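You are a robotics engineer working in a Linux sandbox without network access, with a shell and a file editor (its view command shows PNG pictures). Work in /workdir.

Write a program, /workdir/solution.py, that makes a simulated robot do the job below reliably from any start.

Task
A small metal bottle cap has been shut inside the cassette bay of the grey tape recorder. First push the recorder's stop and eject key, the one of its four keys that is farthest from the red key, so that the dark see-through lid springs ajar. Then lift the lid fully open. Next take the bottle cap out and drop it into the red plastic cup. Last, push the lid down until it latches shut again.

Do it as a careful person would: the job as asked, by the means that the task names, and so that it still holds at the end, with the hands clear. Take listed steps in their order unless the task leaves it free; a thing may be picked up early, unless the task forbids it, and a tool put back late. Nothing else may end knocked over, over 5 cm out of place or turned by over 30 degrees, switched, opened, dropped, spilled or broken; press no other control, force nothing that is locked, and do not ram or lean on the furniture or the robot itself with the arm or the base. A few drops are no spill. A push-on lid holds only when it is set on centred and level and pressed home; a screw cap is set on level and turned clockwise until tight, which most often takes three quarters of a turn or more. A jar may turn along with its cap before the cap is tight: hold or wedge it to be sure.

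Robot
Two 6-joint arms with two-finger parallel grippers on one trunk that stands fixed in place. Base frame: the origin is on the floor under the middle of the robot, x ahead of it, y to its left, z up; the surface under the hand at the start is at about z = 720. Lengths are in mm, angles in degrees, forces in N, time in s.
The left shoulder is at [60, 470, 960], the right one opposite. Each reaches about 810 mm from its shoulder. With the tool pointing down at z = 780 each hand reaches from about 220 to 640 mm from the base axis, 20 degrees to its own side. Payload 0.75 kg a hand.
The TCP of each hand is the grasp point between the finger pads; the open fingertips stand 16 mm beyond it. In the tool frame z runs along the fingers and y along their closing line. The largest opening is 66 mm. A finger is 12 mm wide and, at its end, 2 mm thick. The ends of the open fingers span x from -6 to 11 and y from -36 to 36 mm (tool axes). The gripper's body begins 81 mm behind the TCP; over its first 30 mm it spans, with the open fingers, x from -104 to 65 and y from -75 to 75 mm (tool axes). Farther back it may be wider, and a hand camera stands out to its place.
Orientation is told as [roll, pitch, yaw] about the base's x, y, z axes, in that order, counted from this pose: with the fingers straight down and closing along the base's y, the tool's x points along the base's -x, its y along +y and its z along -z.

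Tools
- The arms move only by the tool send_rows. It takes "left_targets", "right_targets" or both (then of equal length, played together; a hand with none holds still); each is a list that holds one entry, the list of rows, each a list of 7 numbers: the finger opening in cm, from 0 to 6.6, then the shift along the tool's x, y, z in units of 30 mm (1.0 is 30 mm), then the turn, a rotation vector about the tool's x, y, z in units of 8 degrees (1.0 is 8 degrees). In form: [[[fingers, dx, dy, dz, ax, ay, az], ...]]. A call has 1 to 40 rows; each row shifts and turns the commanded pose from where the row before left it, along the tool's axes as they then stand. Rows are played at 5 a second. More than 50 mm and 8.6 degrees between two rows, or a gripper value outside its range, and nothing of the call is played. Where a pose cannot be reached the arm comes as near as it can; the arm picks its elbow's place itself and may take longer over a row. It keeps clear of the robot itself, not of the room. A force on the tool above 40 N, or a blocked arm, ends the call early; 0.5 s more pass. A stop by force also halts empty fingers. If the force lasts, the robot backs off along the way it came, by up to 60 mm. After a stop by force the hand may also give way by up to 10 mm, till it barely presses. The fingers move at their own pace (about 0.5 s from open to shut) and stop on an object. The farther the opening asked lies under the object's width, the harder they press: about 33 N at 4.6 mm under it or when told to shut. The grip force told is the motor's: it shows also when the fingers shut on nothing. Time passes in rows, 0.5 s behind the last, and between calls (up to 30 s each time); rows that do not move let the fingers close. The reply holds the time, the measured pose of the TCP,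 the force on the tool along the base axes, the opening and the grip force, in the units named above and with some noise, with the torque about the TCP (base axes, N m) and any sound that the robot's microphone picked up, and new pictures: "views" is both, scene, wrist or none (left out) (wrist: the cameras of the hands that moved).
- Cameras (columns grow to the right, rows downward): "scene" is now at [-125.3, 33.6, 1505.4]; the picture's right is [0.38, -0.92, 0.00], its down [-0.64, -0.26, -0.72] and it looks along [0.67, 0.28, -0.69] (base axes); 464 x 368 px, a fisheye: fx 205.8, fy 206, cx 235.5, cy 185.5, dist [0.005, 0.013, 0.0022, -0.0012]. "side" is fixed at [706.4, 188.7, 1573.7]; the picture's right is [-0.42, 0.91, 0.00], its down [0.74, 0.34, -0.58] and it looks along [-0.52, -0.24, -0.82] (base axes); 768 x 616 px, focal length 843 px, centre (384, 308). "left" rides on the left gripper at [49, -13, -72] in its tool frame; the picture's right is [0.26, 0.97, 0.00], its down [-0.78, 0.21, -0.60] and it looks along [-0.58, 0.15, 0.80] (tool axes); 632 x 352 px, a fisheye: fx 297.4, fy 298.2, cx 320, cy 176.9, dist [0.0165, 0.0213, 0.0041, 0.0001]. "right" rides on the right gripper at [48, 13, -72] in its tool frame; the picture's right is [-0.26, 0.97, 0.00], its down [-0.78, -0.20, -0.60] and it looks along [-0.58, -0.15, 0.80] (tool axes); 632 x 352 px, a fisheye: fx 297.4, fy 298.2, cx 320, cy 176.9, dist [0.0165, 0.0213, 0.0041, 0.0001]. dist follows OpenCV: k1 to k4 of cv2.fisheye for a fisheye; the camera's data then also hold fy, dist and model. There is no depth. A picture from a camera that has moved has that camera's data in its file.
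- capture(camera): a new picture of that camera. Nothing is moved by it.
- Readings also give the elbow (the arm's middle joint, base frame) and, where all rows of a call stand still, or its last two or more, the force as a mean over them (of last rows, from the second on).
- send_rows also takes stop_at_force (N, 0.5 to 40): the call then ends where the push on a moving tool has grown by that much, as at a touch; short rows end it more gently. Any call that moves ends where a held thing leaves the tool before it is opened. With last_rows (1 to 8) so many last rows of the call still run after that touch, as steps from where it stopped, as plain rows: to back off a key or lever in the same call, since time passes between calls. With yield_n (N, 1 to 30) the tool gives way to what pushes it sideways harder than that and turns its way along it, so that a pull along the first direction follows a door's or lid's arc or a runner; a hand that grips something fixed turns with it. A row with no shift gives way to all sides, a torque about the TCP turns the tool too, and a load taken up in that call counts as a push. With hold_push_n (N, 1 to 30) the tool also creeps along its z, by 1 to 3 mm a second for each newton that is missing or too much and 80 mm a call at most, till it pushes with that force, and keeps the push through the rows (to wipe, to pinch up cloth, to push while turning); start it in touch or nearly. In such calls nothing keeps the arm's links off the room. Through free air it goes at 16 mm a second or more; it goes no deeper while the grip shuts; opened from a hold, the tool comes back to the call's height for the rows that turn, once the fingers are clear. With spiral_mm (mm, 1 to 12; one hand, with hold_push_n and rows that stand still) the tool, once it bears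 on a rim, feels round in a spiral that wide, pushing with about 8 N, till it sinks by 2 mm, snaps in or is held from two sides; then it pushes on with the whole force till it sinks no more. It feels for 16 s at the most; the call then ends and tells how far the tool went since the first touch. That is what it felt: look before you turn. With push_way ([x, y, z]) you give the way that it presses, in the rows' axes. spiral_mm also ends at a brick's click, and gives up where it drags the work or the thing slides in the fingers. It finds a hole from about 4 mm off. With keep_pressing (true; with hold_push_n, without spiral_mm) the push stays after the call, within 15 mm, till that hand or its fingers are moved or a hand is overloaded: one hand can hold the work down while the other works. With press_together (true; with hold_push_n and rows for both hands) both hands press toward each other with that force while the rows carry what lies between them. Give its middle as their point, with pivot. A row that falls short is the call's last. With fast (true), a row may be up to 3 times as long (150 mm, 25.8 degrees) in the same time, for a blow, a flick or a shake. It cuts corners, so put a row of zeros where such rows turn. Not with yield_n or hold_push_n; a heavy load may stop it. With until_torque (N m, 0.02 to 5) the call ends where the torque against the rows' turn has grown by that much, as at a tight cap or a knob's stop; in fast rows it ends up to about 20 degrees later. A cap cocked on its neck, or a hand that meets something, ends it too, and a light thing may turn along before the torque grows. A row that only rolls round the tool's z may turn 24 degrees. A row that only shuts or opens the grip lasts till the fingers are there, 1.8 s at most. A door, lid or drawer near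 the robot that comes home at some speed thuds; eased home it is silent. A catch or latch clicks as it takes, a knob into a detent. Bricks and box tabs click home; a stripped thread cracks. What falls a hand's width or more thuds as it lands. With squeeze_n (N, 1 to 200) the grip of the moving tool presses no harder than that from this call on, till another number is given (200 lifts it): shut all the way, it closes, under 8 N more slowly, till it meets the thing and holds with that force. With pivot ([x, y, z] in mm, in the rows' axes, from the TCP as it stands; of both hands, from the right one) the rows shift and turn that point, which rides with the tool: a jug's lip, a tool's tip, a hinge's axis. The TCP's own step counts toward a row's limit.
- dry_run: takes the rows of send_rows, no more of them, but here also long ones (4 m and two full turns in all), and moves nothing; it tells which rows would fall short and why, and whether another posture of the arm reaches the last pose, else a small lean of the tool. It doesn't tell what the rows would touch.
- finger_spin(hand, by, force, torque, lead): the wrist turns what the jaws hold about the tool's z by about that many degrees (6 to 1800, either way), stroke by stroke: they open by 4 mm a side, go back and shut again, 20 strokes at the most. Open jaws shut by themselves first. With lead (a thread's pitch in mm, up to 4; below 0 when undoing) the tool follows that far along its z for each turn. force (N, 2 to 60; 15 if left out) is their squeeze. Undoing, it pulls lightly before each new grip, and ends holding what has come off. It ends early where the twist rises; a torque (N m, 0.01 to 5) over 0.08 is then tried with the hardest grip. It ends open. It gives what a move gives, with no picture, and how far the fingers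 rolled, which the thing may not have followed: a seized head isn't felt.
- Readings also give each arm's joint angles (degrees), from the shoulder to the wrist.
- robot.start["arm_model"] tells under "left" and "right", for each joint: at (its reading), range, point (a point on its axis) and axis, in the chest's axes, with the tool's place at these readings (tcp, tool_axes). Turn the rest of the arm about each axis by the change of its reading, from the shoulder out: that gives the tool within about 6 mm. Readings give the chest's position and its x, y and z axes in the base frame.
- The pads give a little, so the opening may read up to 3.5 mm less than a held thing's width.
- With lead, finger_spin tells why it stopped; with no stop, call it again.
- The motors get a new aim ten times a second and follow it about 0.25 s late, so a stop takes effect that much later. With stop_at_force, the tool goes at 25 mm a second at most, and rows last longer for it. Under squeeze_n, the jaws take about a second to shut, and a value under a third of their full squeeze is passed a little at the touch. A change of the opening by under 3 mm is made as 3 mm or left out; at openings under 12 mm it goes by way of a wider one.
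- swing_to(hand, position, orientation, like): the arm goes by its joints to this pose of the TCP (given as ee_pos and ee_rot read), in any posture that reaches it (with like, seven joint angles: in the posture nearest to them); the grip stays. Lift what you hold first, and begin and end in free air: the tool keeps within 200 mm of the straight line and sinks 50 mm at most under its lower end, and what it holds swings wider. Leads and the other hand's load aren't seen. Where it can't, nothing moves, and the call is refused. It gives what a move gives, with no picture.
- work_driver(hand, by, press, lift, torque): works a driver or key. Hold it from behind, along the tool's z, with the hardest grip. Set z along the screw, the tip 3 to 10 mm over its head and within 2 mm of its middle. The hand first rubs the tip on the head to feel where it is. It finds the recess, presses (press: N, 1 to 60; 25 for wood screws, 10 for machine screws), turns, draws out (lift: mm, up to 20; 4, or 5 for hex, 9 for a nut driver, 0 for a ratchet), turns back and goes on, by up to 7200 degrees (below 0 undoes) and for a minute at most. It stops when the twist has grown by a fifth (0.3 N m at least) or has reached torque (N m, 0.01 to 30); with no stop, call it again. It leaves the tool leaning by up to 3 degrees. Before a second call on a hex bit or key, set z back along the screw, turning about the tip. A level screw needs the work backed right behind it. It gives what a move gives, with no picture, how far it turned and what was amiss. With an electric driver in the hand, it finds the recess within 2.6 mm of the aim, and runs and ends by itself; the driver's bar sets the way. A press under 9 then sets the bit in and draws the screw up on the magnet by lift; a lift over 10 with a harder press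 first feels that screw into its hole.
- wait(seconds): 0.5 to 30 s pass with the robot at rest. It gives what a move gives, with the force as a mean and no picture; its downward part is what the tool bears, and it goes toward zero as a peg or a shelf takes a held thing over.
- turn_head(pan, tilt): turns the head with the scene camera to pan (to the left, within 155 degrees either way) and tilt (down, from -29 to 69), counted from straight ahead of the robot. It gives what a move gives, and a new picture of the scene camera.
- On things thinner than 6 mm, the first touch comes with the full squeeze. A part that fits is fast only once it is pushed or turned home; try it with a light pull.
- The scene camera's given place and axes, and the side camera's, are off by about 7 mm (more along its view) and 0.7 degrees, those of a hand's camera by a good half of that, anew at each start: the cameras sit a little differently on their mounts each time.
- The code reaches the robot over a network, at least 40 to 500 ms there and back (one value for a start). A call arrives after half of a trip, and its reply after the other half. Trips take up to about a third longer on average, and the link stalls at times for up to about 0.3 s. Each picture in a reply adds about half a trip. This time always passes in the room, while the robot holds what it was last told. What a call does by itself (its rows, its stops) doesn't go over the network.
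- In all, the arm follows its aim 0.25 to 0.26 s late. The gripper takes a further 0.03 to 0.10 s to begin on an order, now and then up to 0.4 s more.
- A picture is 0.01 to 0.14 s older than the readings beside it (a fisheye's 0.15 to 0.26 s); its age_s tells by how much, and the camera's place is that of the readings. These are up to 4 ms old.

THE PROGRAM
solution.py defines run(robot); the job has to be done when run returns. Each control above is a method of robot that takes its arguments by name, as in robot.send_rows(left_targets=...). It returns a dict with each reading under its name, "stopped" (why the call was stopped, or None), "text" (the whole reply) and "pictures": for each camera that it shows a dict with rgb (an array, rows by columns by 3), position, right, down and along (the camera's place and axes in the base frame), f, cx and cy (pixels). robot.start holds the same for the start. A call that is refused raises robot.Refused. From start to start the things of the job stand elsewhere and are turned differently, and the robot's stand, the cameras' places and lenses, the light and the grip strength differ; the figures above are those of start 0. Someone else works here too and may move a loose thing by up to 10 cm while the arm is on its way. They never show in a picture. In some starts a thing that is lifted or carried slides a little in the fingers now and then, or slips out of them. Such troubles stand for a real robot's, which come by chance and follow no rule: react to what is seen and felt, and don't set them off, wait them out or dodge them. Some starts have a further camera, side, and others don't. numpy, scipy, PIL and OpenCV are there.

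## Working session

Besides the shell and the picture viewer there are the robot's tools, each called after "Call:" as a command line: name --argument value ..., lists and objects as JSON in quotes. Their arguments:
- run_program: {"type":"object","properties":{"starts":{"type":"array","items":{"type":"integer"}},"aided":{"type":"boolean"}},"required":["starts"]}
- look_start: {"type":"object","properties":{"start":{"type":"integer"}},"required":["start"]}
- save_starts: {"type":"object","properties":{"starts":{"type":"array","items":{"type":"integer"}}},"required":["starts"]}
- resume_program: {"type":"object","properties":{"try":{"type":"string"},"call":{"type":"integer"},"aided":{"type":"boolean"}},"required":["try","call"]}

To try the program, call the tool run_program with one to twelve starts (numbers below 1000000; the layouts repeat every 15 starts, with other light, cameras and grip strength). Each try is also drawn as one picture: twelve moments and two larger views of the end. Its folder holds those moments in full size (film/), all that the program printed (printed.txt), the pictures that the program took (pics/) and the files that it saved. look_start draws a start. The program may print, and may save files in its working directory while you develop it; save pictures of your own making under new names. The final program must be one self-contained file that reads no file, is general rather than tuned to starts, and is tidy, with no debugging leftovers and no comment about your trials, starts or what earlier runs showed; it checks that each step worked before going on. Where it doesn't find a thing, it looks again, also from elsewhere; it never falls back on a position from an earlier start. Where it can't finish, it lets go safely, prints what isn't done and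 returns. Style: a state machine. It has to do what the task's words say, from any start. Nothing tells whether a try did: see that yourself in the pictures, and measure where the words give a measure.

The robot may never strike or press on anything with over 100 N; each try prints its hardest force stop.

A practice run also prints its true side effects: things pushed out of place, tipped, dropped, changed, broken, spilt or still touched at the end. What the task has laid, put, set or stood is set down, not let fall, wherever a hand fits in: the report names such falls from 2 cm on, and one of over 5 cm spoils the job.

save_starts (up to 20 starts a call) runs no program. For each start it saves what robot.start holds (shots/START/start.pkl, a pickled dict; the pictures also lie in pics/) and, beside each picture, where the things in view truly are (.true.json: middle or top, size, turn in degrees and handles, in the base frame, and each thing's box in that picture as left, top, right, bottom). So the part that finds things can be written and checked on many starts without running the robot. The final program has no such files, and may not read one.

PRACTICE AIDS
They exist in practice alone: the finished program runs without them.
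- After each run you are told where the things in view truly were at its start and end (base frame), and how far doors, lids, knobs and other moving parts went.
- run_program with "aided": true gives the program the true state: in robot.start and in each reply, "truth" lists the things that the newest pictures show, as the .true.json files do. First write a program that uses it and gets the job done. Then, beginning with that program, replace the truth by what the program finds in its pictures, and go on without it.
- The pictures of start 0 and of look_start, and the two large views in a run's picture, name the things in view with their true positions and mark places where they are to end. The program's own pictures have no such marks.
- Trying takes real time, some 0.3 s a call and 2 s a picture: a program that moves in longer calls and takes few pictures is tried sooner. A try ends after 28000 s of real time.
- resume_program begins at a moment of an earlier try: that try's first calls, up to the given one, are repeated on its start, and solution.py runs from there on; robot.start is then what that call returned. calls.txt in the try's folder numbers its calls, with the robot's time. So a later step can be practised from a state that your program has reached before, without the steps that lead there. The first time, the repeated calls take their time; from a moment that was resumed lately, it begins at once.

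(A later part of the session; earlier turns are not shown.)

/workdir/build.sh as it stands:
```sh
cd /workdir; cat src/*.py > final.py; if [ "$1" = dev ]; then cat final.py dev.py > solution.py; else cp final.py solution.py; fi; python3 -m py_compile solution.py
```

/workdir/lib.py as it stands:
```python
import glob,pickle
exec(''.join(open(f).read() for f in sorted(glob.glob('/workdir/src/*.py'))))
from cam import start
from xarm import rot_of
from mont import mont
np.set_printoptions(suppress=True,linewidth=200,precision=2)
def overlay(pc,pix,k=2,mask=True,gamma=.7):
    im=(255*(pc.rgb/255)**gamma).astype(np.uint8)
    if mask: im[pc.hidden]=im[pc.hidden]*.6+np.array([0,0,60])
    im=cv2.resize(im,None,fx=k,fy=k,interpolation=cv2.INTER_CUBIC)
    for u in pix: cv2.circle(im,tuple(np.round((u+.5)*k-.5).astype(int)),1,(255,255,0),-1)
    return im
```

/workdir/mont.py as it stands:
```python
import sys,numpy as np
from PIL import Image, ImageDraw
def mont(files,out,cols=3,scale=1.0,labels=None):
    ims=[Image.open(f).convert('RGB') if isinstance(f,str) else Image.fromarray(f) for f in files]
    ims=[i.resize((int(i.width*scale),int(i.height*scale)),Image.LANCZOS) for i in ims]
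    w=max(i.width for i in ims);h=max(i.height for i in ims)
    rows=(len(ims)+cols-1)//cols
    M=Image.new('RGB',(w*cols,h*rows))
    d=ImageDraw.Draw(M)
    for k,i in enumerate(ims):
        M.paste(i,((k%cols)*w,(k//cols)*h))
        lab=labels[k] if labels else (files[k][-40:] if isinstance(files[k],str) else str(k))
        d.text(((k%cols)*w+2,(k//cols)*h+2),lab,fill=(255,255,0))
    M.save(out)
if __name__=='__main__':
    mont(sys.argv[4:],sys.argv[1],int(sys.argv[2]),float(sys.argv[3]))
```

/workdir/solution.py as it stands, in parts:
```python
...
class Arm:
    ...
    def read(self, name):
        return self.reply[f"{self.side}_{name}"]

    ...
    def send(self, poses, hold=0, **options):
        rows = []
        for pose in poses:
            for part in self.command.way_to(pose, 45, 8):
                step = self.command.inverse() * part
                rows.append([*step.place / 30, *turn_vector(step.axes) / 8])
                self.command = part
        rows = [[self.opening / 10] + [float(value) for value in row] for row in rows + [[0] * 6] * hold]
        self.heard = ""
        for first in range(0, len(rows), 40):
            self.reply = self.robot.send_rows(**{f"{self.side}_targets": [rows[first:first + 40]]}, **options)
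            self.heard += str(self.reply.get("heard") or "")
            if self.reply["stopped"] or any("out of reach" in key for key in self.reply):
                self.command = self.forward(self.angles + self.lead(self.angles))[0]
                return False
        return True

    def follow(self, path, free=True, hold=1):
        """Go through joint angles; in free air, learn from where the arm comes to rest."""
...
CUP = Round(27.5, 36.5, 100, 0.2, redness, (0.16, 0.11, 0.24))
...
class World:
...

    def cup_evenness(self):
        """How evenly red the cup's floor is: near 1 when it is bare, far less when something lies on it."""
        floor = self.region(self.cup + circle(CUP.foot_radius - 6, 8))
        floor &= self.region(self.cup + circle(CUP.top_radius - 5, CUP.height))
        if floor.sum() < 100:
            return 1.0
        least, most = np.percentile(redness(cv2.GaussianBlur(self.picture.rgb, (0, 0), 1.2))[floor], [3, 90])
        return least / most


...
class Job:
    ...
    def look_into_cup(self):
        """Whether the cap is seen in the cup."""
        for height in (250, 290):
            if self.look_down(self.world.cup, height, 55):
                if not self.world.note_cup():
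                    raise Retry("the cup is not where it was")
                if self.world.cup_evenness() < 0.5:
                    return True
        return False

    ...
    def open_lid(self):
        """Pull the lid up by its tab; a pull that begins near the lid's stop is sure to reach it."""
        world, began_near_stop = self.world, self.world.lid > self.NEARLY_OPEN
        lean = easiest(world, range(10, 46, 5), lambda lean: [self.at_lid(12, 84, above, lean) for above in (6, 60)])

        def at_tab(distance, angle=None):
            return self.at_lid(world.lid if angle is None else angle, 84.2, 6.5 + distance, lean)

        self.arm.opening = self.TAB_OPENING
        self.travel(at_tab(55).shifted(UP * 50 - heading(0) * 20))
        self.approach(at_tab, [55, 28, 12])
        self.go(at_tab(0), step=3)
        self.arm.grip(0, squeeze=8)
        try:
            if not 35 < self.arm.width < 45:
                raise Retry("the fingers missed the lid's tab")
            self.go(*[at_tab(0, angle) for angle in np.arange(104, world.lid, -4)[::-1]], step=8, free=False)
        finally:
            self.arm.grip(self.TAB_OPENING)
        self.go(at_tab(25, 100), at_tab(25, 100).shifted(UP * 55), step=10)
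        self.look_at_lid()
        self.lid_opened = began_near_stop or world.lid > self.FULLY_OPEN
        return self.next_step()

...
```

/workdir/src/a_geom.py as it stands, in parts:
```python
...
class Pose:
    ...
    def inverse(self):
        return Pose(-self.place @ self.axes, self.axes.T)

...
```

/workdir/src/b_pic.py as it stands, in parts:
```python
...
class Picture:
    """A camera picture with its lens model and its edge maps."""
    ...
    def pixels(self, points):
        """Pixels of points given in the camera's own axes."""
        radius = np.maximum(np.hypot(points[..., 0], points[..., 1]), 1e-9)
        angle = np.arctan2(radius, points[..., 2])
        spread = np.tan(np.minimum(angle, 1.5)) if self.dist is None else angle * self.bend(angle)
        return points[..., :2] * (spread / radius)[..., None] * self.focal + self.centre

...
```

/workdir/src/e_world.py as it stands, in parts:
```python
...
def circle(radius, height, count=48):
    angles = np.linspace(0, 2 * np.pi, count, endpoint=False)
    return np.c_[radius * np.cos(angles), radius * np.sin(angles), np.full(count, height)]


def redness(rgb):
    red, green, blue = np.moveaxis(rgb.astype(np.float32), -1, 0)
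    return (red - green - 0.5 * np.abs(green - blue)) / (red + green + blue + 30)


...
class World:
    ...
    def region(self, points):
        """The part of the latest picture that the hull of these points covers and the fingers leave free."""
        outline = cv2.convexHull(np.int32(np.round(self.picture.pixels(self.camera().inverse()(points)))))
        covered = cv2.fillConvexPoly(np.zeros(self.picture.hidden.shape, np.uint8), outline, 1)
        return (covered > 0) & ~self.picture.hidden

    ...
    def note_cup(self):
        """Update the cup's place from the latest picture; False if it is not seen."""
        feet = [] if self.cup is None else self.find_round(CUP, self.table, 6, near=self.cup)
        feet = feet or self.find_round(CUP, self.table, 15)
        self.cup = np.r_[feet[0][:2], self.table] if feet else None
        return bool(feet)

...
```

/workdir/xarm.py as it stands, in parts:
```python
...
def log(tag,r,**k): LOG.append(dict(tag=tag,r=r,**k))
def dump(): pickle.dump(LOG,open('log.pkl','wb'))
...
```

View /workdir/v/a.png

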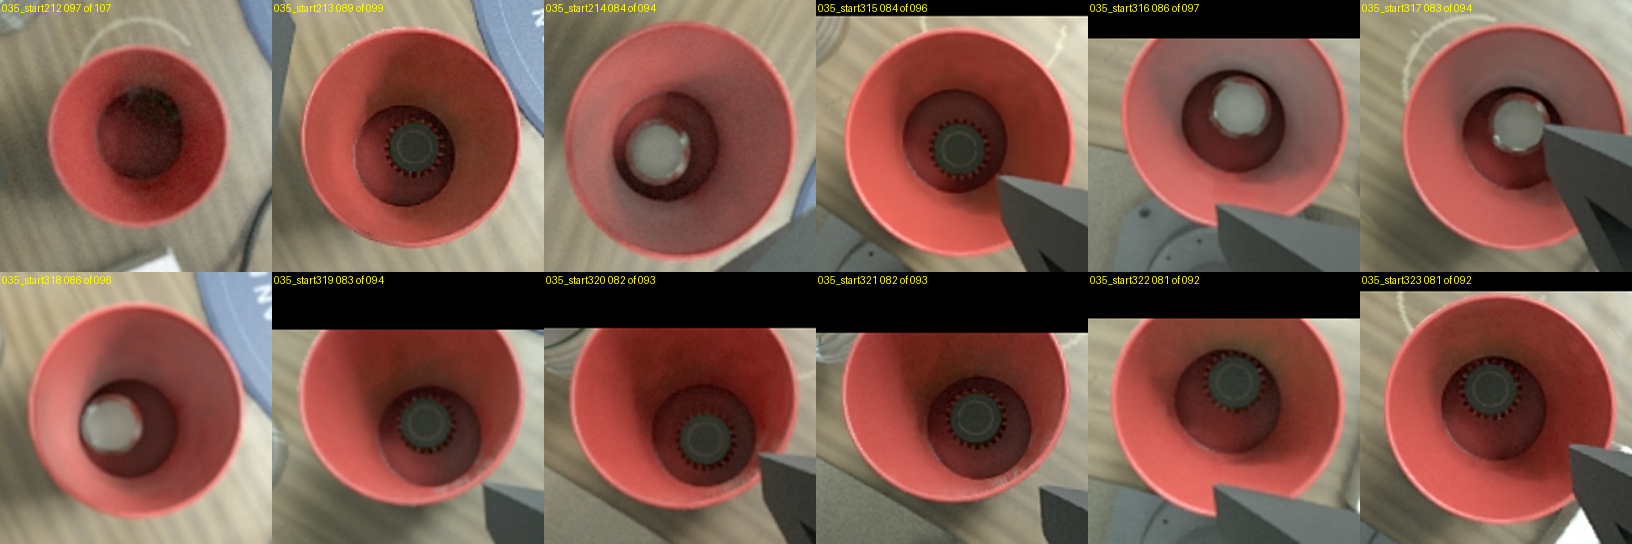

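```bash
cd /workdir && ls runs/035_start212/pics/*.png | xargs -n1 basename | tail -8 | tr '\n' ' '; python3 - <<'EOF'
from lib import *
from PIL import Image
import os
fs=sorted(glob.glob('runs/035_start212/pics/*.png'))[-7:-1]
ims=[];lab=[]
for f in fs:
    im=np.array(Image.open(f).convert('RGB'))
    m=np.uint8(redness(cv2.GaussianBlur(im,(0,0),1.5))>0.14)
    n,l,st,c=cv2.connectedComponentsWithStats(m); k=1+st[1:,4].argmax()
    p=np.pad(im,((90,90),(90,90),(0,0))); x,y=np.int32(c[k])+90
    ims.append(cv2.resize((255*(p[y-70:y+70,x-70:x+70]/255)**.55).astype(np.uint8),None,fx=3.2,fy=3.2,interpolation=cv2.INTER_CUBIC)); lab.append(os.path.basename(f))
mont(ims,'v/b.png',3,labels=lab)
EOF
```

```text
083_right.png 085_right.png 088_right.png 092_right.png 094_right.png 097_right.png 099_right.png 107_right.png 
```

View /workdir/v/b.png

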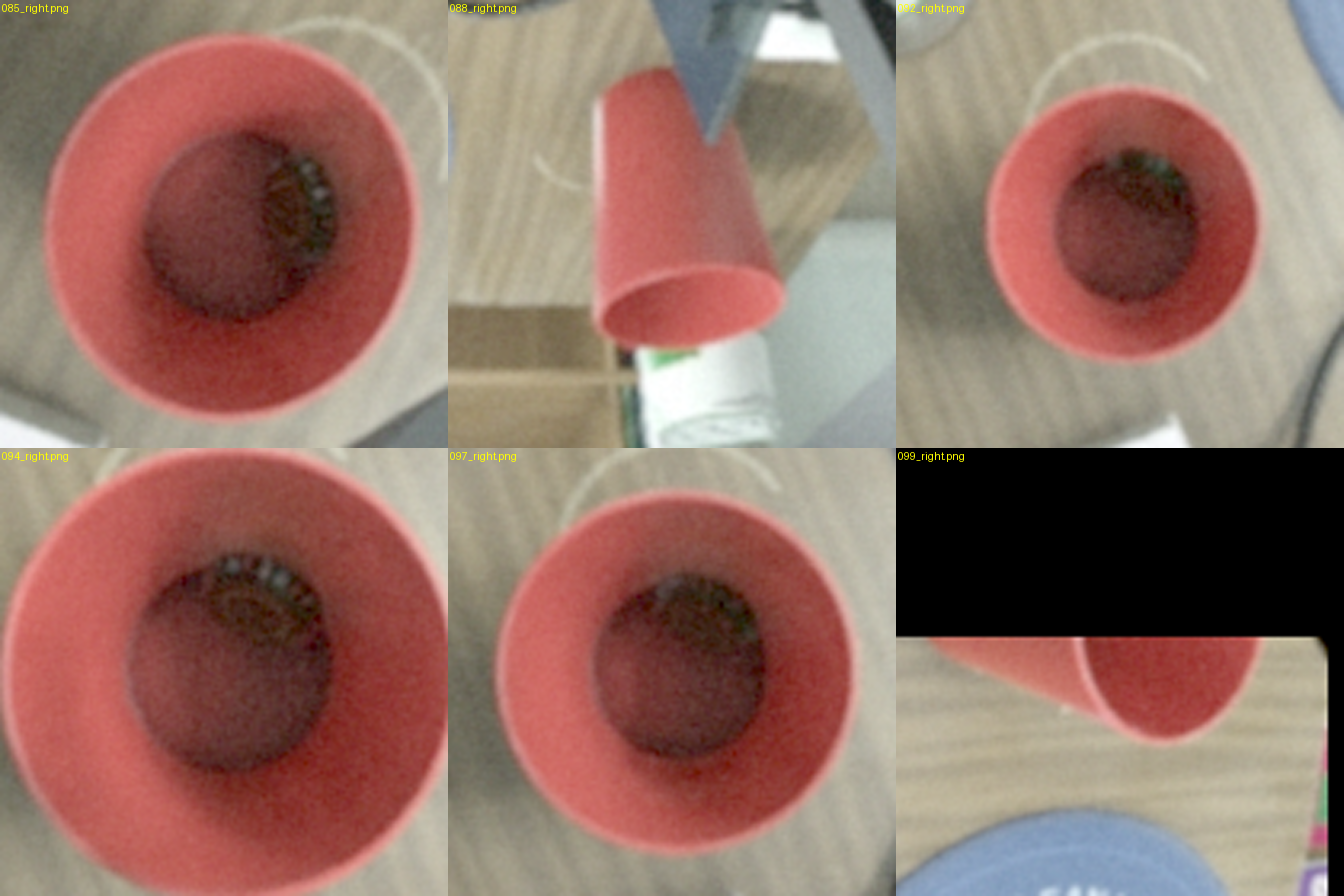

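```bash
cd /workdir && sed -n 1,40p lib.py | cut -c1-160; ls runs | wc -l; ls -d shots/* | wc -l
```

```text
import glob,pickle
exec(''.join(open(f).read() for f in sorted(glob.glob('/workdir/src/*.py'))))
from cam import start
from xarm import rot_of
from mont import mont
np.set_printoptions(suppress=True,linewidth=200,precision=2)
def overlay(pc,pix,k=2,mask=True,gamma=.7):
    im=(255*(pc.rgb/255)**gamma).astype(np.uint8)
    if mask: im[pc.hidden]=im[pc.hidden]*.6+np.array([0,0,60])
    im=cv2.resize(im,None,fx=k,fy=k,interpolation=cv2.INTER_CUBIC)
    for u in pix: cv2.circle(im,tuple(np.round((u+.5)*k-.5).astype(int)),1,(255,255,0),-1)
    return im
133
20
```

```bash
cd /workdir && cat > even.py <<'EOF'
from lib import *
import json,os
from PIL import Image
class W(World):
    def __init__(s,pic):
        s.picture=pic; s.values=np.zeros(11); s.values[2]=772; s.cup=None
    def camera(s,values=None): return s.picture.pose
out=[]
for j in sorted(glob.glob('runs/*/pics/*.json')):
    if 'true' in j or os.path.basename(j).startswith('000') or not os.path.exists(j[:-5]+'.png'): continue
    d=json.load(open(j))
    if 'position' not in d: continue
    p=d['position']
    if not(p[1]>-20 and p[0]<470 and 940<p[2]<1200): continue
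    d['rgb']=np.array(Image.open(j[:-5]+'.png').convert('RGB'))
    w=W(Picture(d))
    try:
        if not w.note_cup(): continue
    except Exception as e: continue
    off=np.linalg.norm((w.cup-p)[:2])
    if off>0.25*(p[2]-720): continue
    sm=cv2.GaussianBlur(w.picture.rgb,(0,0),1.2); r={}
    for rad in (21.5,24.5):
        fl=w.region(w.cup+circle(rad,8))&w.region(w.cup+circle(31.5,100))
        if fl.sum()<100: break
        a,b=np.percentile(redness(sm)[fl],[3,90]); c,e=np.percentile(sm[...,0][fl],[5,90])
        r[rad]=(a/b,c/e)
    if len(r)<2: continue
    c=w.picture.pixels(w.camera().inverse()(w.cup)); x,y=np.int32(c)+60
    out.append((j,p[2]-720,r,np.pad(d['rgb'],((60,60),(60,60),(0,0)))[y-45:y+45,x-45:x+45]))
pickle.dump(out,open('even.pkl','wb'))
out.sort(key=lambda o:o[2][21.5][0])
print(len(out)); print(np.round([o[2][21.5][0] for o in out],2))
sel=[o for o in out if o[2][21.5][0]>0.3][:60]
mont([cv2.resize((255*(o[3]/255)**.6).astype(np.uint8),None,fx=1.6,fy=1.6) for o in sel],'v/b.png',10,labels=['%.2f %.2f h%d'%(*o[2][21.5],o[1]) for o in sel])
EOF
time python3 even.py
```

```text
365
[-0.53 -0.28 -0.28 -0.28 -0.25 -0.24 -0.23 -0.22 -0.22 -0.21 -0.21 -0.21 -0.21 -0.21 -0.21 -0.21 -0.2  -0.2  -0.2  -0.2  -0.2  -0.19 -0.19 -0.19 -0.19 -0.19 -0.18 -0.18 -0.18 -0.18 -0.17 -0.16 -0.16
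 -0.16 -0.16 -0.16 -0.16 -0.15 -0.15 -0.15 -0.15 -0.14 -0.13 -0.13 -0.13 -0.13 -0.13 -0.13 -0.13 -0.12 -0.12 -0.12 -0.11 -0.11 -0.1  -0.1  -0.1  -0.1  -0.1  -0.09 -0.09 -0.09 -0.09 -0.09 -0.08 -0.08
 -0.08 -0.08 -0.08 -0.08 -0.07 -0.07 -0.07 -0.07 -0.07 -0.07 -0.06 -0.06 -0.06 -0.05 -0.05 -0.05 -0.05 -0.05 -0.04 -0.04 -0.04 -0.04 -0.04 -0.03 -0.01 -0.01 -0.01 -0.01 -0.    0.15  0.18  0.21  0.27
  0.37  0.38  0.4   0.41  0.42  0.43  0.44  0.45  0.45  0.47  0.52  0.52  0.52  0.56  0.58  0.59  0.59  0.59  0.59  0.6   0.61  0.62  0.62  0.62  0.62  0.62  0.63  0.63  0.63  0.63  0.64  0.64  0.64
  0.64  0.64  0.65  0.65  0.66  0.66  0.66  0.66  0.66  0.66  0.66  0.66  0.67  0.67  0.67  0.67  0.67  0.68  0.68  0.68  0.68  0.68  0.68  0.68  0.68  0.68  0.68  0.68  0.69  0.69  0.69  0.69  0.69
  0.7   0.7   0.7   0.7   0.7   0.7   0.7   0.7   0.7   0.7   0.7   0.7   0.7   0.71  0.71  0.71  0.71  0.71  0.71  0.71  0.71  0.72  0.72  0.72  0.72  0.72  0.72  0.72  0.72  0.72  0.72  0.72  0.72
  0.72  0.73  0.73  0.73  0.73  0.73  0.73  0.73  0.73  0.73  0.73  0.73  0.73  0.73  0.74  0.74  0.74  0.74  0.74  0.74  0.74  0.74  0.74  0.75  0.75  0.75  0.75  0.75  0.75  0.75  0.75  0.75  0.75
  0.75  0.75  0.75  0.76  0.76  0.76  0.76  0.76  0.76  0.76  0.76  0.76  0.76  0.76  0.76  0.76  0.76  0.76  0.76  0.76  0.76  0.76  0.76  0.77  0.77  0.77  0.77  0.77  0.77  0.77  0.77  0.77  0.77
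  0.77  0.77  0.78  0.78  0.78  0.78  0.78  0.78  0.78  0.78  0.79  0.79  0.79  0.79  0.79  0.79  0.79  0.79  0.79  0.79  0.79  0.79  0.8   0.8   0.8   0.8   0.8   0.8   0.8   0.8   0.8   0.8   0.8
  0.8   0.8   0.8   0.8   0.8   0.8   0.8   0.8   0.81  0.81  0.81  0.81  0.81  0.81  0.81  0.81  0.82  0.82  0.82  0.82  0.82  0.82  0.82  0.82  0.82  0.82  0.83  0.83  0.83  0.83  0.83  0.84  0.84
  0.84  0.84  0.84  0.84  0.84  0.84  0.84  0.85  0.85  0.85  0.85  0.85  0.85  0.85  0.85  0.85  0.86  0.86  0.86  0.86  0.86  0.86  0.86  0.87  0.87  0.87  0.87  0.87  0.87  0.87  0.87  0.88  0.88
  0.89  0.9 ]
real	1m0.900s
user	0m59.006s
sys	0m2.494s
```

View /workdir/v/b.png

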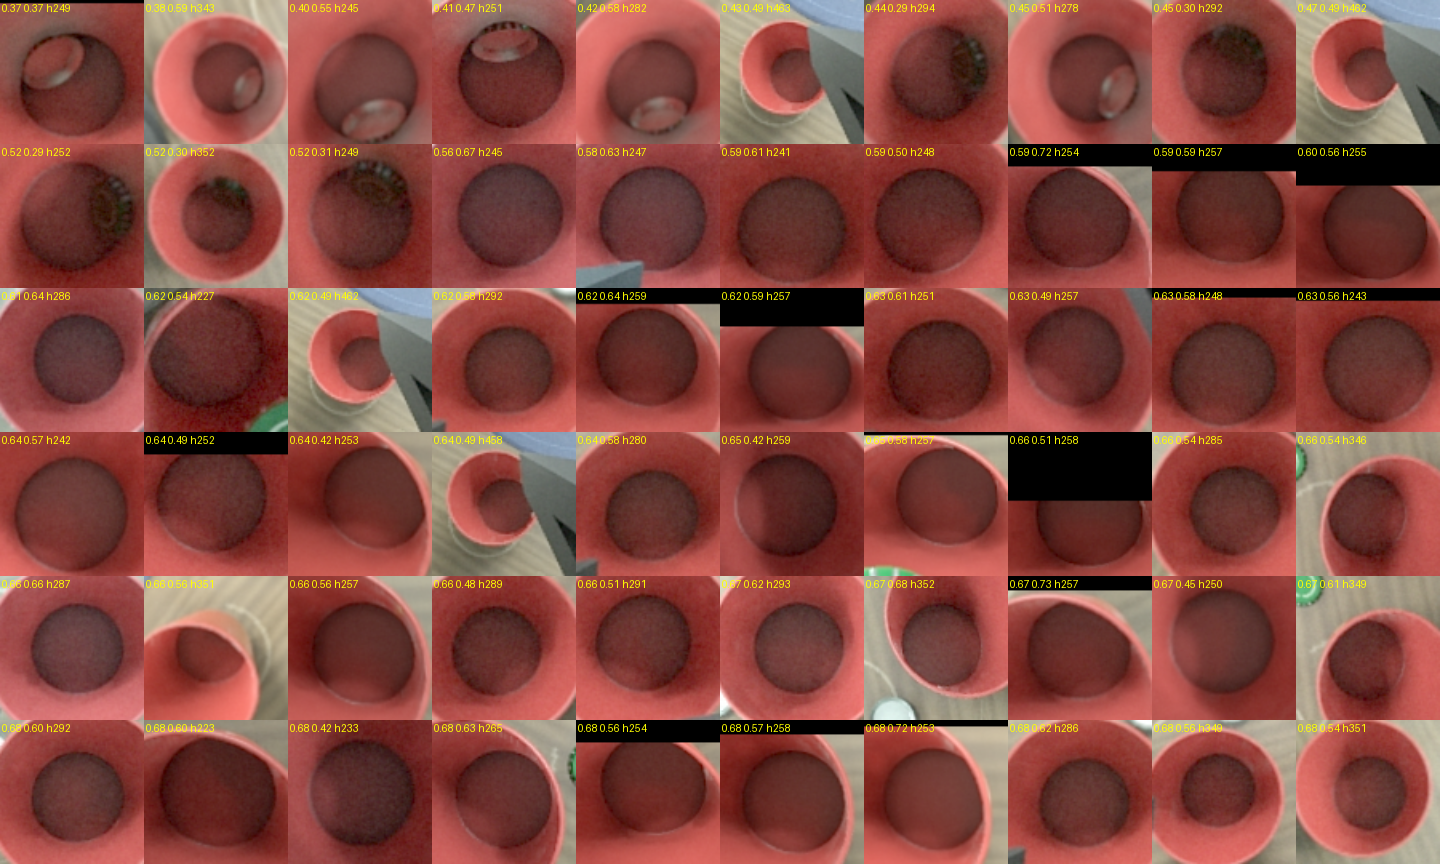

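```bash
cd /workdir && cat > even2.py <<'EOF'
from lib import *
import json,os
from PIL import Image
class W(World):
    def __init__(s,pic):
        s.picture=pic; s.values=np.zeros(11); s.values[2]=772; s.cup=None
    def camera(s,values=None): return s.picture.pose
out=pickle.load(open('even.pkl','rb'))
if not os.path.exists('even2.pkl'):
    data=[]
    for j,h,r,im in out:
        if h>330: continue
        d=json.load(open(j)); d['rgb']=np.array(Image.open(j[:-5]+'.png').convert('RGB'))
        w=W(Picture(d)); w.note_cup()
        fl={rad:w.region(w.cup+circle(rad,8))&w.region(w.cup+circle(31.5,100)) for rad in (21.5,24.5,27.5)}
        ys,xs=np.nonzero(fl[27.5]); sl=np.s_[max(ys.min()-12,0):ys.max()+12,max(xs.min()-12,0):xs.max()+12]
        data.append((j,h,r[21.5][0],d['rgb'][sl].copy(),{k:v[sl].copy() for k,v in fl.items()},im))
    pickle.dump(data,open('even2.pkl','wb'))
data=pickle.load(open('even2.pkl','rb'))
lab=np.array([0 if e>0.54 else 1 if e>0.1 else 2 for _,_,e,*_ in data]); print(np.bincount(lab))
def resid(vals,fl,deg):
    y,x=np.nonzero(fl); y=(y-y.mean())/20; x=(x-x.mean())/20
    A=np.stack([x**i*y**k for i in range(deg+1) for k in range(deg+1-i)],1)
    v=vals[fl]; return v-A@np.linalg.lstsq(A,v,rcond=None)[0]
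res={}
for sig in (1.5,2.5):
  for rad in (21.5,24.5):
    for name in ('g','b','gb','rgb','r','rg'):
      for deg in (0,1,2):
        v=[]
        for j,h,e,rgb,fl,im in data:
            L=np.log(cv2.GaussianBlur(rgb.astype(np.float32),(0,0),sig)+10)
            P={'g':L[...,1:2],'b':L[...,2:],'gb':L[...,1:],'rgb':L,'r':L[...,:1],'rg':L[...,:1]-L[...,1:2]}[name]
            v.append(np.sqrt((resid(P,fl[rad],deg)**2).sum(1).mean()))
        v=np.array(v); res[sig,rad,name,deg]=v
top=sorted(res,key=lambda k:-res[k][lab>0].min()/np.percentile(res[k][lab==0],98))[:8]
for k in top:
    v=res[k]; print(k,'empty',np.sort(v[lab==0])[[len(v[lab==0])//2,-6,-5,-4,-3,-2,-1]].round(3).tolist(),'lean',np.sort(v[lab==1])[:4].round(3).tolist(),'flat',np.sort(v[lab==2])[:3].round(3).tolist())
v=res[top[0]]; o=np.argsort(v); n=(lab==0).sum(); sel=o[n-10:n+10]
mont([cv2.resize((255*(data[i][5]/255)**.6).astype(np.uint8),None,fx=1.6,fy=1.6) for i in sel],'v/b.png',10,labels=['%.3f e%.2f'%(v[i],data[i][2]) for i in sel])
EOF
time python3 even2.py
```

```text
[86 11 80]
(1.5, 24.5, 'b', 2) empty [0.077, 0.121, 0.123, 0.125, 0.131, 0.134, 0.171] lean [0.107, 0.118, 0.123, 0.138] flat [0.127, 0.132, 0.134]
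(2.5, 21.5, 'rg', 0) empty [0.097, 0.135, 0.136, 0.139, 0.142, 0.146, 0.146] lean [0.117, 0.122, 0.122, 0.123] flat [0.284, 0.286, 0.29]
(1.5, 24.5, 'gb', 2) empty [0.108, 0.169, 0.17, 0.176, 0.184, 0.186, 0.238] lean [0.149, 0.163, 0.168, 0.19] flat [0.186, 0.192, 0.202]
(1.5, 21.5, 'rg', 0) empty [0.099, 0.139, 0.14, 0.143, 0.145, 0.149, 0.152] lean [0.117, 0.125, 0.126, 0.127] flat [0.296, 0.305, 0.307]
(1.5, 24.5, 'g', 2) empty [0.075, 0.118, 0.118, 0.124, 0.13, 0.13, 0.166] lean [0.103, 0.113, 0.115, 0.13] flat [0.135, 0.139, 0.148]
(1.5, 24.5, 'rgb', 1) empty [0.232, 0.304, 0.306, 0.309, 0.323, 0.332, 0.385] lean [0.256, 0.268, 0.277, 0.285] flat [0.313, 0.334, 0.337]
(2.5, 24.5, 'b', 2) empty [0.068, 0.107, 0.109, 0.114, 0.118, 0.123, 0.157] lean [0.093, 0.106, 0.111, 0.12] flat [0.101, 0.102, 0.108]
(2.5, 24.5, 'gb', 2) empty [0.094, 0.149, 0.151, 0.161, 0.167, 0.171, 0.22] lean [0.128, 0.146, 0.152, 0.165] flat [0.149, 0.151, 0.166]
real	0m24.547s
user	0m30.119s
sys	0m0.521s
```

View /workdir/v/b.png

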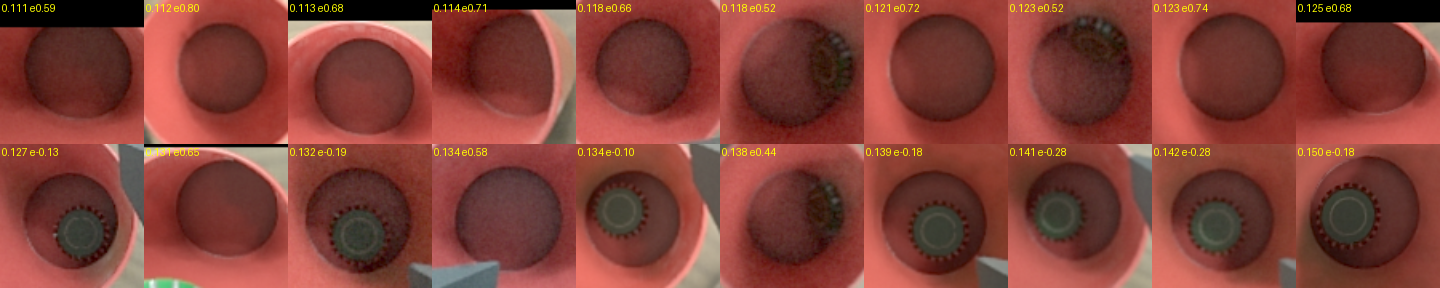

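```bash
cd /workdir && cat > even3.py <<'EOF'
from lib import *
data=pickle.load(open('even2.pkl','rb'))
lab=np.array([0 if e>0.54 else 1 if e>0.1 else 2 for _,_,e,*_ in data])
green=np.array([l==1 and '035_start212' in d[0] for l,d in zip(lab,data)])
print([ (d[0][5:17],round(d[2],2)) for l,d in zip(lab,data) if l==1])
def show(k,v): print(k,'empty',np.sort(v[lab==0])[[43,-4,-3,-2,-1]].round(3).tolist(),'green',np.sort(v[green]).round(3).tolist(),'other',np.sort(v[(lab==1)&~green]).round(3).tolist(),'flat',np.sort(v[lab==2])[:2].round(3).tolist())
for sig in (1.2,2.5):
  for rad in (21.5,24.5):
    A=[];B=[];C=[];D=[]
    for j,h,e,rgb,fl,im in data:
        s=cv2.GaussianBlur(rgb.astype(np.float32),(0,0),sig); L=np.log(s+10); m=fl[rad]
        gb=(L[...,1]-L[...,2])[m]; A.append(np.percentile(gb,96)-np.median(gb))
        g=L[...,1][m]; B.append(np.median(g)-np.percentile(L[...,2][m],3)-(np.median(g)-np.median(L[...,2][m])))
        r=redness(s); C.append(np.percentile((cv2.morphologyEx(r,cv2.MORPH_BLACKHAT,cv2.getStructuringElement(cv2.MORPH_ELLIPSE,(25,25))))[m],98)/np.median(r[m]))
        a,b=np.percentile(r[m],[1,50]); D.append(1-a/b)
    for k,v in zip('ABCD',(A,B,C,D)): show((k,sig,rad),np.array(v))
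EOF
python3 even3.py
```

```text
[('018_start14/', np.float64(0.4)), ('018_start14/', np.float64(0.42)), ('018_start14/', np.float64(0.27)), ('018_start14/', np.float64(0.45)), ('018_start14/', np.float64(0.41)), ('021_start8/p', np.float64(0.37)), ('023_start14/', np.float64(0.15)), ('035_start212', np.float64(0.52)), ('035_start212', np.float64(0.44)), ('035_start212', np.float64(0.52)), ('035_start212', np.float64(0.45))]
('A', 1.2, 21.5) empty [0.028999999165534973, 0.05000000074505806, 0.05299999937415123, 0.05400000140070915, 0.05999999865889549] green [0.17000000178813934, 0.1899999976158142, 0.1979999989271164, 0.20900000631809235] other [0.02500000037252903, 0.02500000037252903, 0.029999999329447746, 0.03500000014901161, 0.04399999976158142, 0.04800000041723251, 0.05000000074505806] flat [0.01899999938905239, 0.01899999938905239]
('B', 1.2, 21.5) empty [0.32100000977516174, 0.49300000071525574, 0.5049999952316284, 0.5540000200271606, 0.6169999837875366] green [0.44699999690055847, 0.5130000114440918, 0.5789999961853027, 0.5820000171661377] other [0.23600000143051147, 0.2639999985694885, 0.32899999618530273, 0.33899998664855957, 0.3409999907016754, 0.35100001096725464, 0.4480000138282776] flat [0.22499999403953552, 0.24899999797344208]
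('C', 1.2, 21.5) empty [0.18799999356269836, 0.289000004529953, 0.28999999165534973, 0.29499998688697815, 0.3449999988079071] green [0.2809999883174896, 0.32600000500679016, 0.47699999809265137, 0.5130000114440918] other [0.45899999141693115, 0.5009999871253967, 0.5929999947547913, 0.6340000033378601, 0.6549999713897705, 0.6919999718666077, 0.8190000057220459] flat [-5.0279998779296875, 0.164000004529953]
('D', 1.2, 21.5) empty [0.201, 0.293, 0.301, 0.309, 0.31] green [0.459, 0.564, 0.578, 0.665] other [0.65, 0.69, 0.712, 0.744, 0.777, 0.836, 1.029] flat [-5.08, 1.017]
('A', 1.2, 24.5) empty [0.032999999821186066, 0.05299999937415123, 0.05299999937415123, 0.0560000017285347, 0.05900000035762787] green [0.1770000010728836, 0.1889999955892563, 0.1979999989271164, 0.2240000069141388] other [0.03400000184774399, 0.03400000184774399, 0.03700000047683716, 0.04399999976158142, 0.04800000041723251, 0.052000001072883606, 0.052000001072883606] flat [0.02199999988079071, 0.023000000044703484]
('B', 1.2, 24.5) empty [0.37400001287460327, 0.5370000004768372, 0.5440000295639038, 0.6230000257492065, 0.6769999861717224] green [0.4359999895095825, 0.5, 0.5249999761581421, 0.5350000262260437] other [0.30799999833106995, 0.36500000953674316, 0.36500000953674316, 0.36800000071525574, 0.3720000088214874, 0.38199999928474426, 0.45399999618530273] flat [0.24699999392032623, 0.24799999594688416]
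('C', 1.2, 24.5) empty [0.19200000166893005, 0.28999999165534973, 0.2939999997615814, 0.29499998688697815, 0.3269999921321869] green [0.4620000123977661, 0.5830000042915344, 0.6830000281333923, 0.7580000162124634] other [0.42500001192092896, 0.4410000145435333, 0.5509999990463257, 0.5580000281333923, 0.5630000233650208, 0.6449999809265137, 0.7310000061988831] flat [-5.827000141143799, 0.15600000321865082]
('D', 1.2, 24.5) empty [0.222, 0.331, 0.337, 0.357, 0.419] green [0.756, 0.762, 0.841, 0.888] other [0.631, 0.653, 0.696, 0.708, 0.762, 0.821, 1.05] flat [-4.682, 1.015]
('A', 2.5, 21.5) empty [0.017999999225139618, 0.02800000086426735, 0.028999999165534973, 0.029999999329447746, 0.032999999821186066] green [0.16099999845027924, 0.17499999701976776, 0.17900000512599945, 0.19200000166893005] other [0.02199999988079071, 0.023000000044703484, 0.027000000700354576, 0.027000000700354576, 0.029999999329447746, 0.03099999949336052, 0.03799999877810478] flat [0.013000000268220901, 0.014999999664723873]
('B', 2.5, 21.5) empty [0.27799999713897705, 0.47200000286102295, 0.48500001430511475, 0.4970000088214874, 0.5789999961853027] green [0.4059999883174896, 0.45100000500679016, 0.5130000114440918, 0.5170000195503235] other [0.20399999618530273, 0.24799999594688416, 0.2619999945163727, 0.2750000059604645, 0.28200000524520874, 0.2840000092983246, 0.32199999690055847] flat [0.15000000596046448, 0.18400000035762787]
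('C', 2.5, 21.5) empty [0.15000000596046448, 0.2460000067949295, 0.2460000067949295, 0.25099998712539673, 0.2619999945163727] green [0.20000000298023224, 0.3190000057220459, 0.4480000138282776, 0.4779999852180481] other [0.35499998927116394, 0.3630000054836273, 0.46700000762939453, 0.48500001430511475, 0.5130000114440918, 0.5550000071525574, 0.6909999847412109] flat [-4.073999881744385, 0.11900000274181366]
('D', 2.5, 21.5) empty [0.185, 0.279, 0.281, 0.294, 0.296] green [0.465, 0.53, 0.587, 0.639] other [0.568, 0.597, 0.6, 0.638, 0.648, 0.755, 0.95] flat [-4.283, 1.01]
('A', 2.5, 24.5) empty [0.019999999552965164, 0.03200000151991844, 0.03400000184774399, 0.03400000184774399, 0.03400000184774399] green [0.16300000250339508, 0.17299999296665192, 0.17800000309944153, 0.2029999941587448] other [0.03099999949336052, 0.03200000151991844, 0.03200000151991844, 0.032999999821186066, 0.035999998450279236, 0.04100000113248825, 0.041999999433755875] flat [0.017000000923871994, 0.017000000923871994]
('B', 2.5, 24.5) empty [0.3059999942779541, 0.4729999899864197, 0.4869999885559082, 0.5870000123977661, 0.597000002861023] green [0.38199999928474426, 0.4269999861717224, 0.44999998807907104, 0.46299999952316284] other [0.21199999749660492, 0.2809999883174896, 0.29100000858306885, 0.29499998688697815, 0.3050000071525574, 0.32499998807907104, 0.35899999737739563] flat [0.15600000321865082, 0.19499999284744263]
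('C', 2.5, 24.5) empty [0.15000000596046448, 0.23800000548362732, 0.23999999463558197, 0.24799999594688416, 0.26100000739097595] green [0.3529999852180481, 0.4620000123977661, 0.5090000033378601, 0.6010000109672546] other [0.3230000138282776, 0.33399999141693115, 0.4169999957084656, 0.44200000166893005, 0.4659999907016754, 0.5170000195503235, 0.6200000047683716] flat [-4.175000190734863, 0.10499999672174454]
('D', 2.5, 24.5) empty [0.209, 0.302, 0.304, 0.333, 0.513] green [0.611, 0.694, 0.712, 0.78] other [0.557, 0.588, 0.59, 0.613, 0.63, 0.741, 1.026] flat [-4.23, 1.008]
```

```bash
cd /workdir && cp -r src src_v4 && python3 - <<'EOF'
import glob
def sub(old,new):
    hits=[f for f in glob.glob('src/*.py') if old in open(f).read()]
    assert len(hits)==1,(old,hits)
    s=open(hits[0]).read(); assert s.count(old)==1
    open(hits[0],'w').write(s.replace(old,new))
sub('''    def cup_evenness(self):
        """How evenly red the cup's floor is: near 1 when it is bare, far less when something lies on it."""
        floor = self.region(self.cup + circle(CUP.foot_radius - 6, 8))
''','''    def cup_holds_something(self):
        """Whether part of the cup's floor is far less red than the rest."""
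        floor = self.region(self.cup + circle(CUP.foot_radius - 3, 8))
''')
sub('''            return 1.0
        least, most = np.percentile(redness(cv2.GaussianBlur(self.picture.rgb, (0, 0), 1.2))[floor], [3, 90])
        return least / most
''','''            return False
        least, usual = np.percentile(redness(cv2.GaussianBlur(self.picture.rgb, (0, 0), 1.2))[floor], [1, 50])
        return least < 0.45 * usual
''')
sub('if self.world.cup_evenness() < 0.5:','if self.world.cup_holds_something():')
sub('np.arange(104, world.lid, -4)','np.arange(106, world.lid, -4)')
EOF
grep -n "cup_evenness" src/*.py dev.py; sh build.sh && python3 -m py_compile solution.py && diff final_v2.py solution.py; cat > even4.py <<'EOF'
from lib import *
data=pickle.load(open('even2.pkl','rb'))
from collections import Counter
c=Counter()
for j,h,e,rgb,fl,im in data:
    a,b=np.percentile(redness(cv2.GaussianBlur(rgb,(0,0),1.2))[fl[24.5]],[1,50]); c['cap' if e<0.54 else 'empty',bool(a<0.45*b)]+=1
print(c)
EOF
python3 even4.py
```

```text
dev.py:72:_cf = World.cup_evenness
dev.py:75:World.cup_evenness = cup_filling
901,903c901,903
<     def cup_evenness(self):
<         """How evenly red the cup's floor is: near 1 when it is bare, far less when something lies on it."""
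<         floor = self.region(self.cup + circle(CUP.foot_radius - 6, 8))
---
>     def cup_holds_something(self):
>         """Whether part of the cup's floor is far less red than the rest."""
>         floor = self.region(self.cup + circle(CUP.foot_radius - 3, 8))
906,908c906,908
<             return 1.0
<         least, most = np.percentile(redness(cv2.GaussianBlur(self.picture.rgb, (0, 0), 1.2))[floor], [3, 90])
<         return least / most
---
>             return False
>         least, usual = np.percentile(redness(cv2.GaussianBlur(self.picture.rgb, (0, 0), 1.2))[floor], [1, 50])
>         return least < 0.45 * usual
1232c1232
<                 if self.world.cup_evenness() < 0.5:
---
>                 if self.world.cup_holds_something():
1420c1420
<             self.go(*[at_tab(0, angle) for angle in np.arange(104, world.lid, -4)[::-1]], step=8, free=False)
---
>             self.go(*[at_tab(0, angle) for angle in np.arange(106, world.lid, -4)[::-1]], step=8, free=False)
Counter({('cap', True): 91, ('empty', False): 86})
```

```bash
cd /workdir && sed -i 's/World.cup_evenness/World.cup_holds_something/' dev.py && cp solution.py final_v3.py && md5sum solution.py
```

```text
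b8f67bf7d928ec58f97a8ebb108dfa03  solution.py
```

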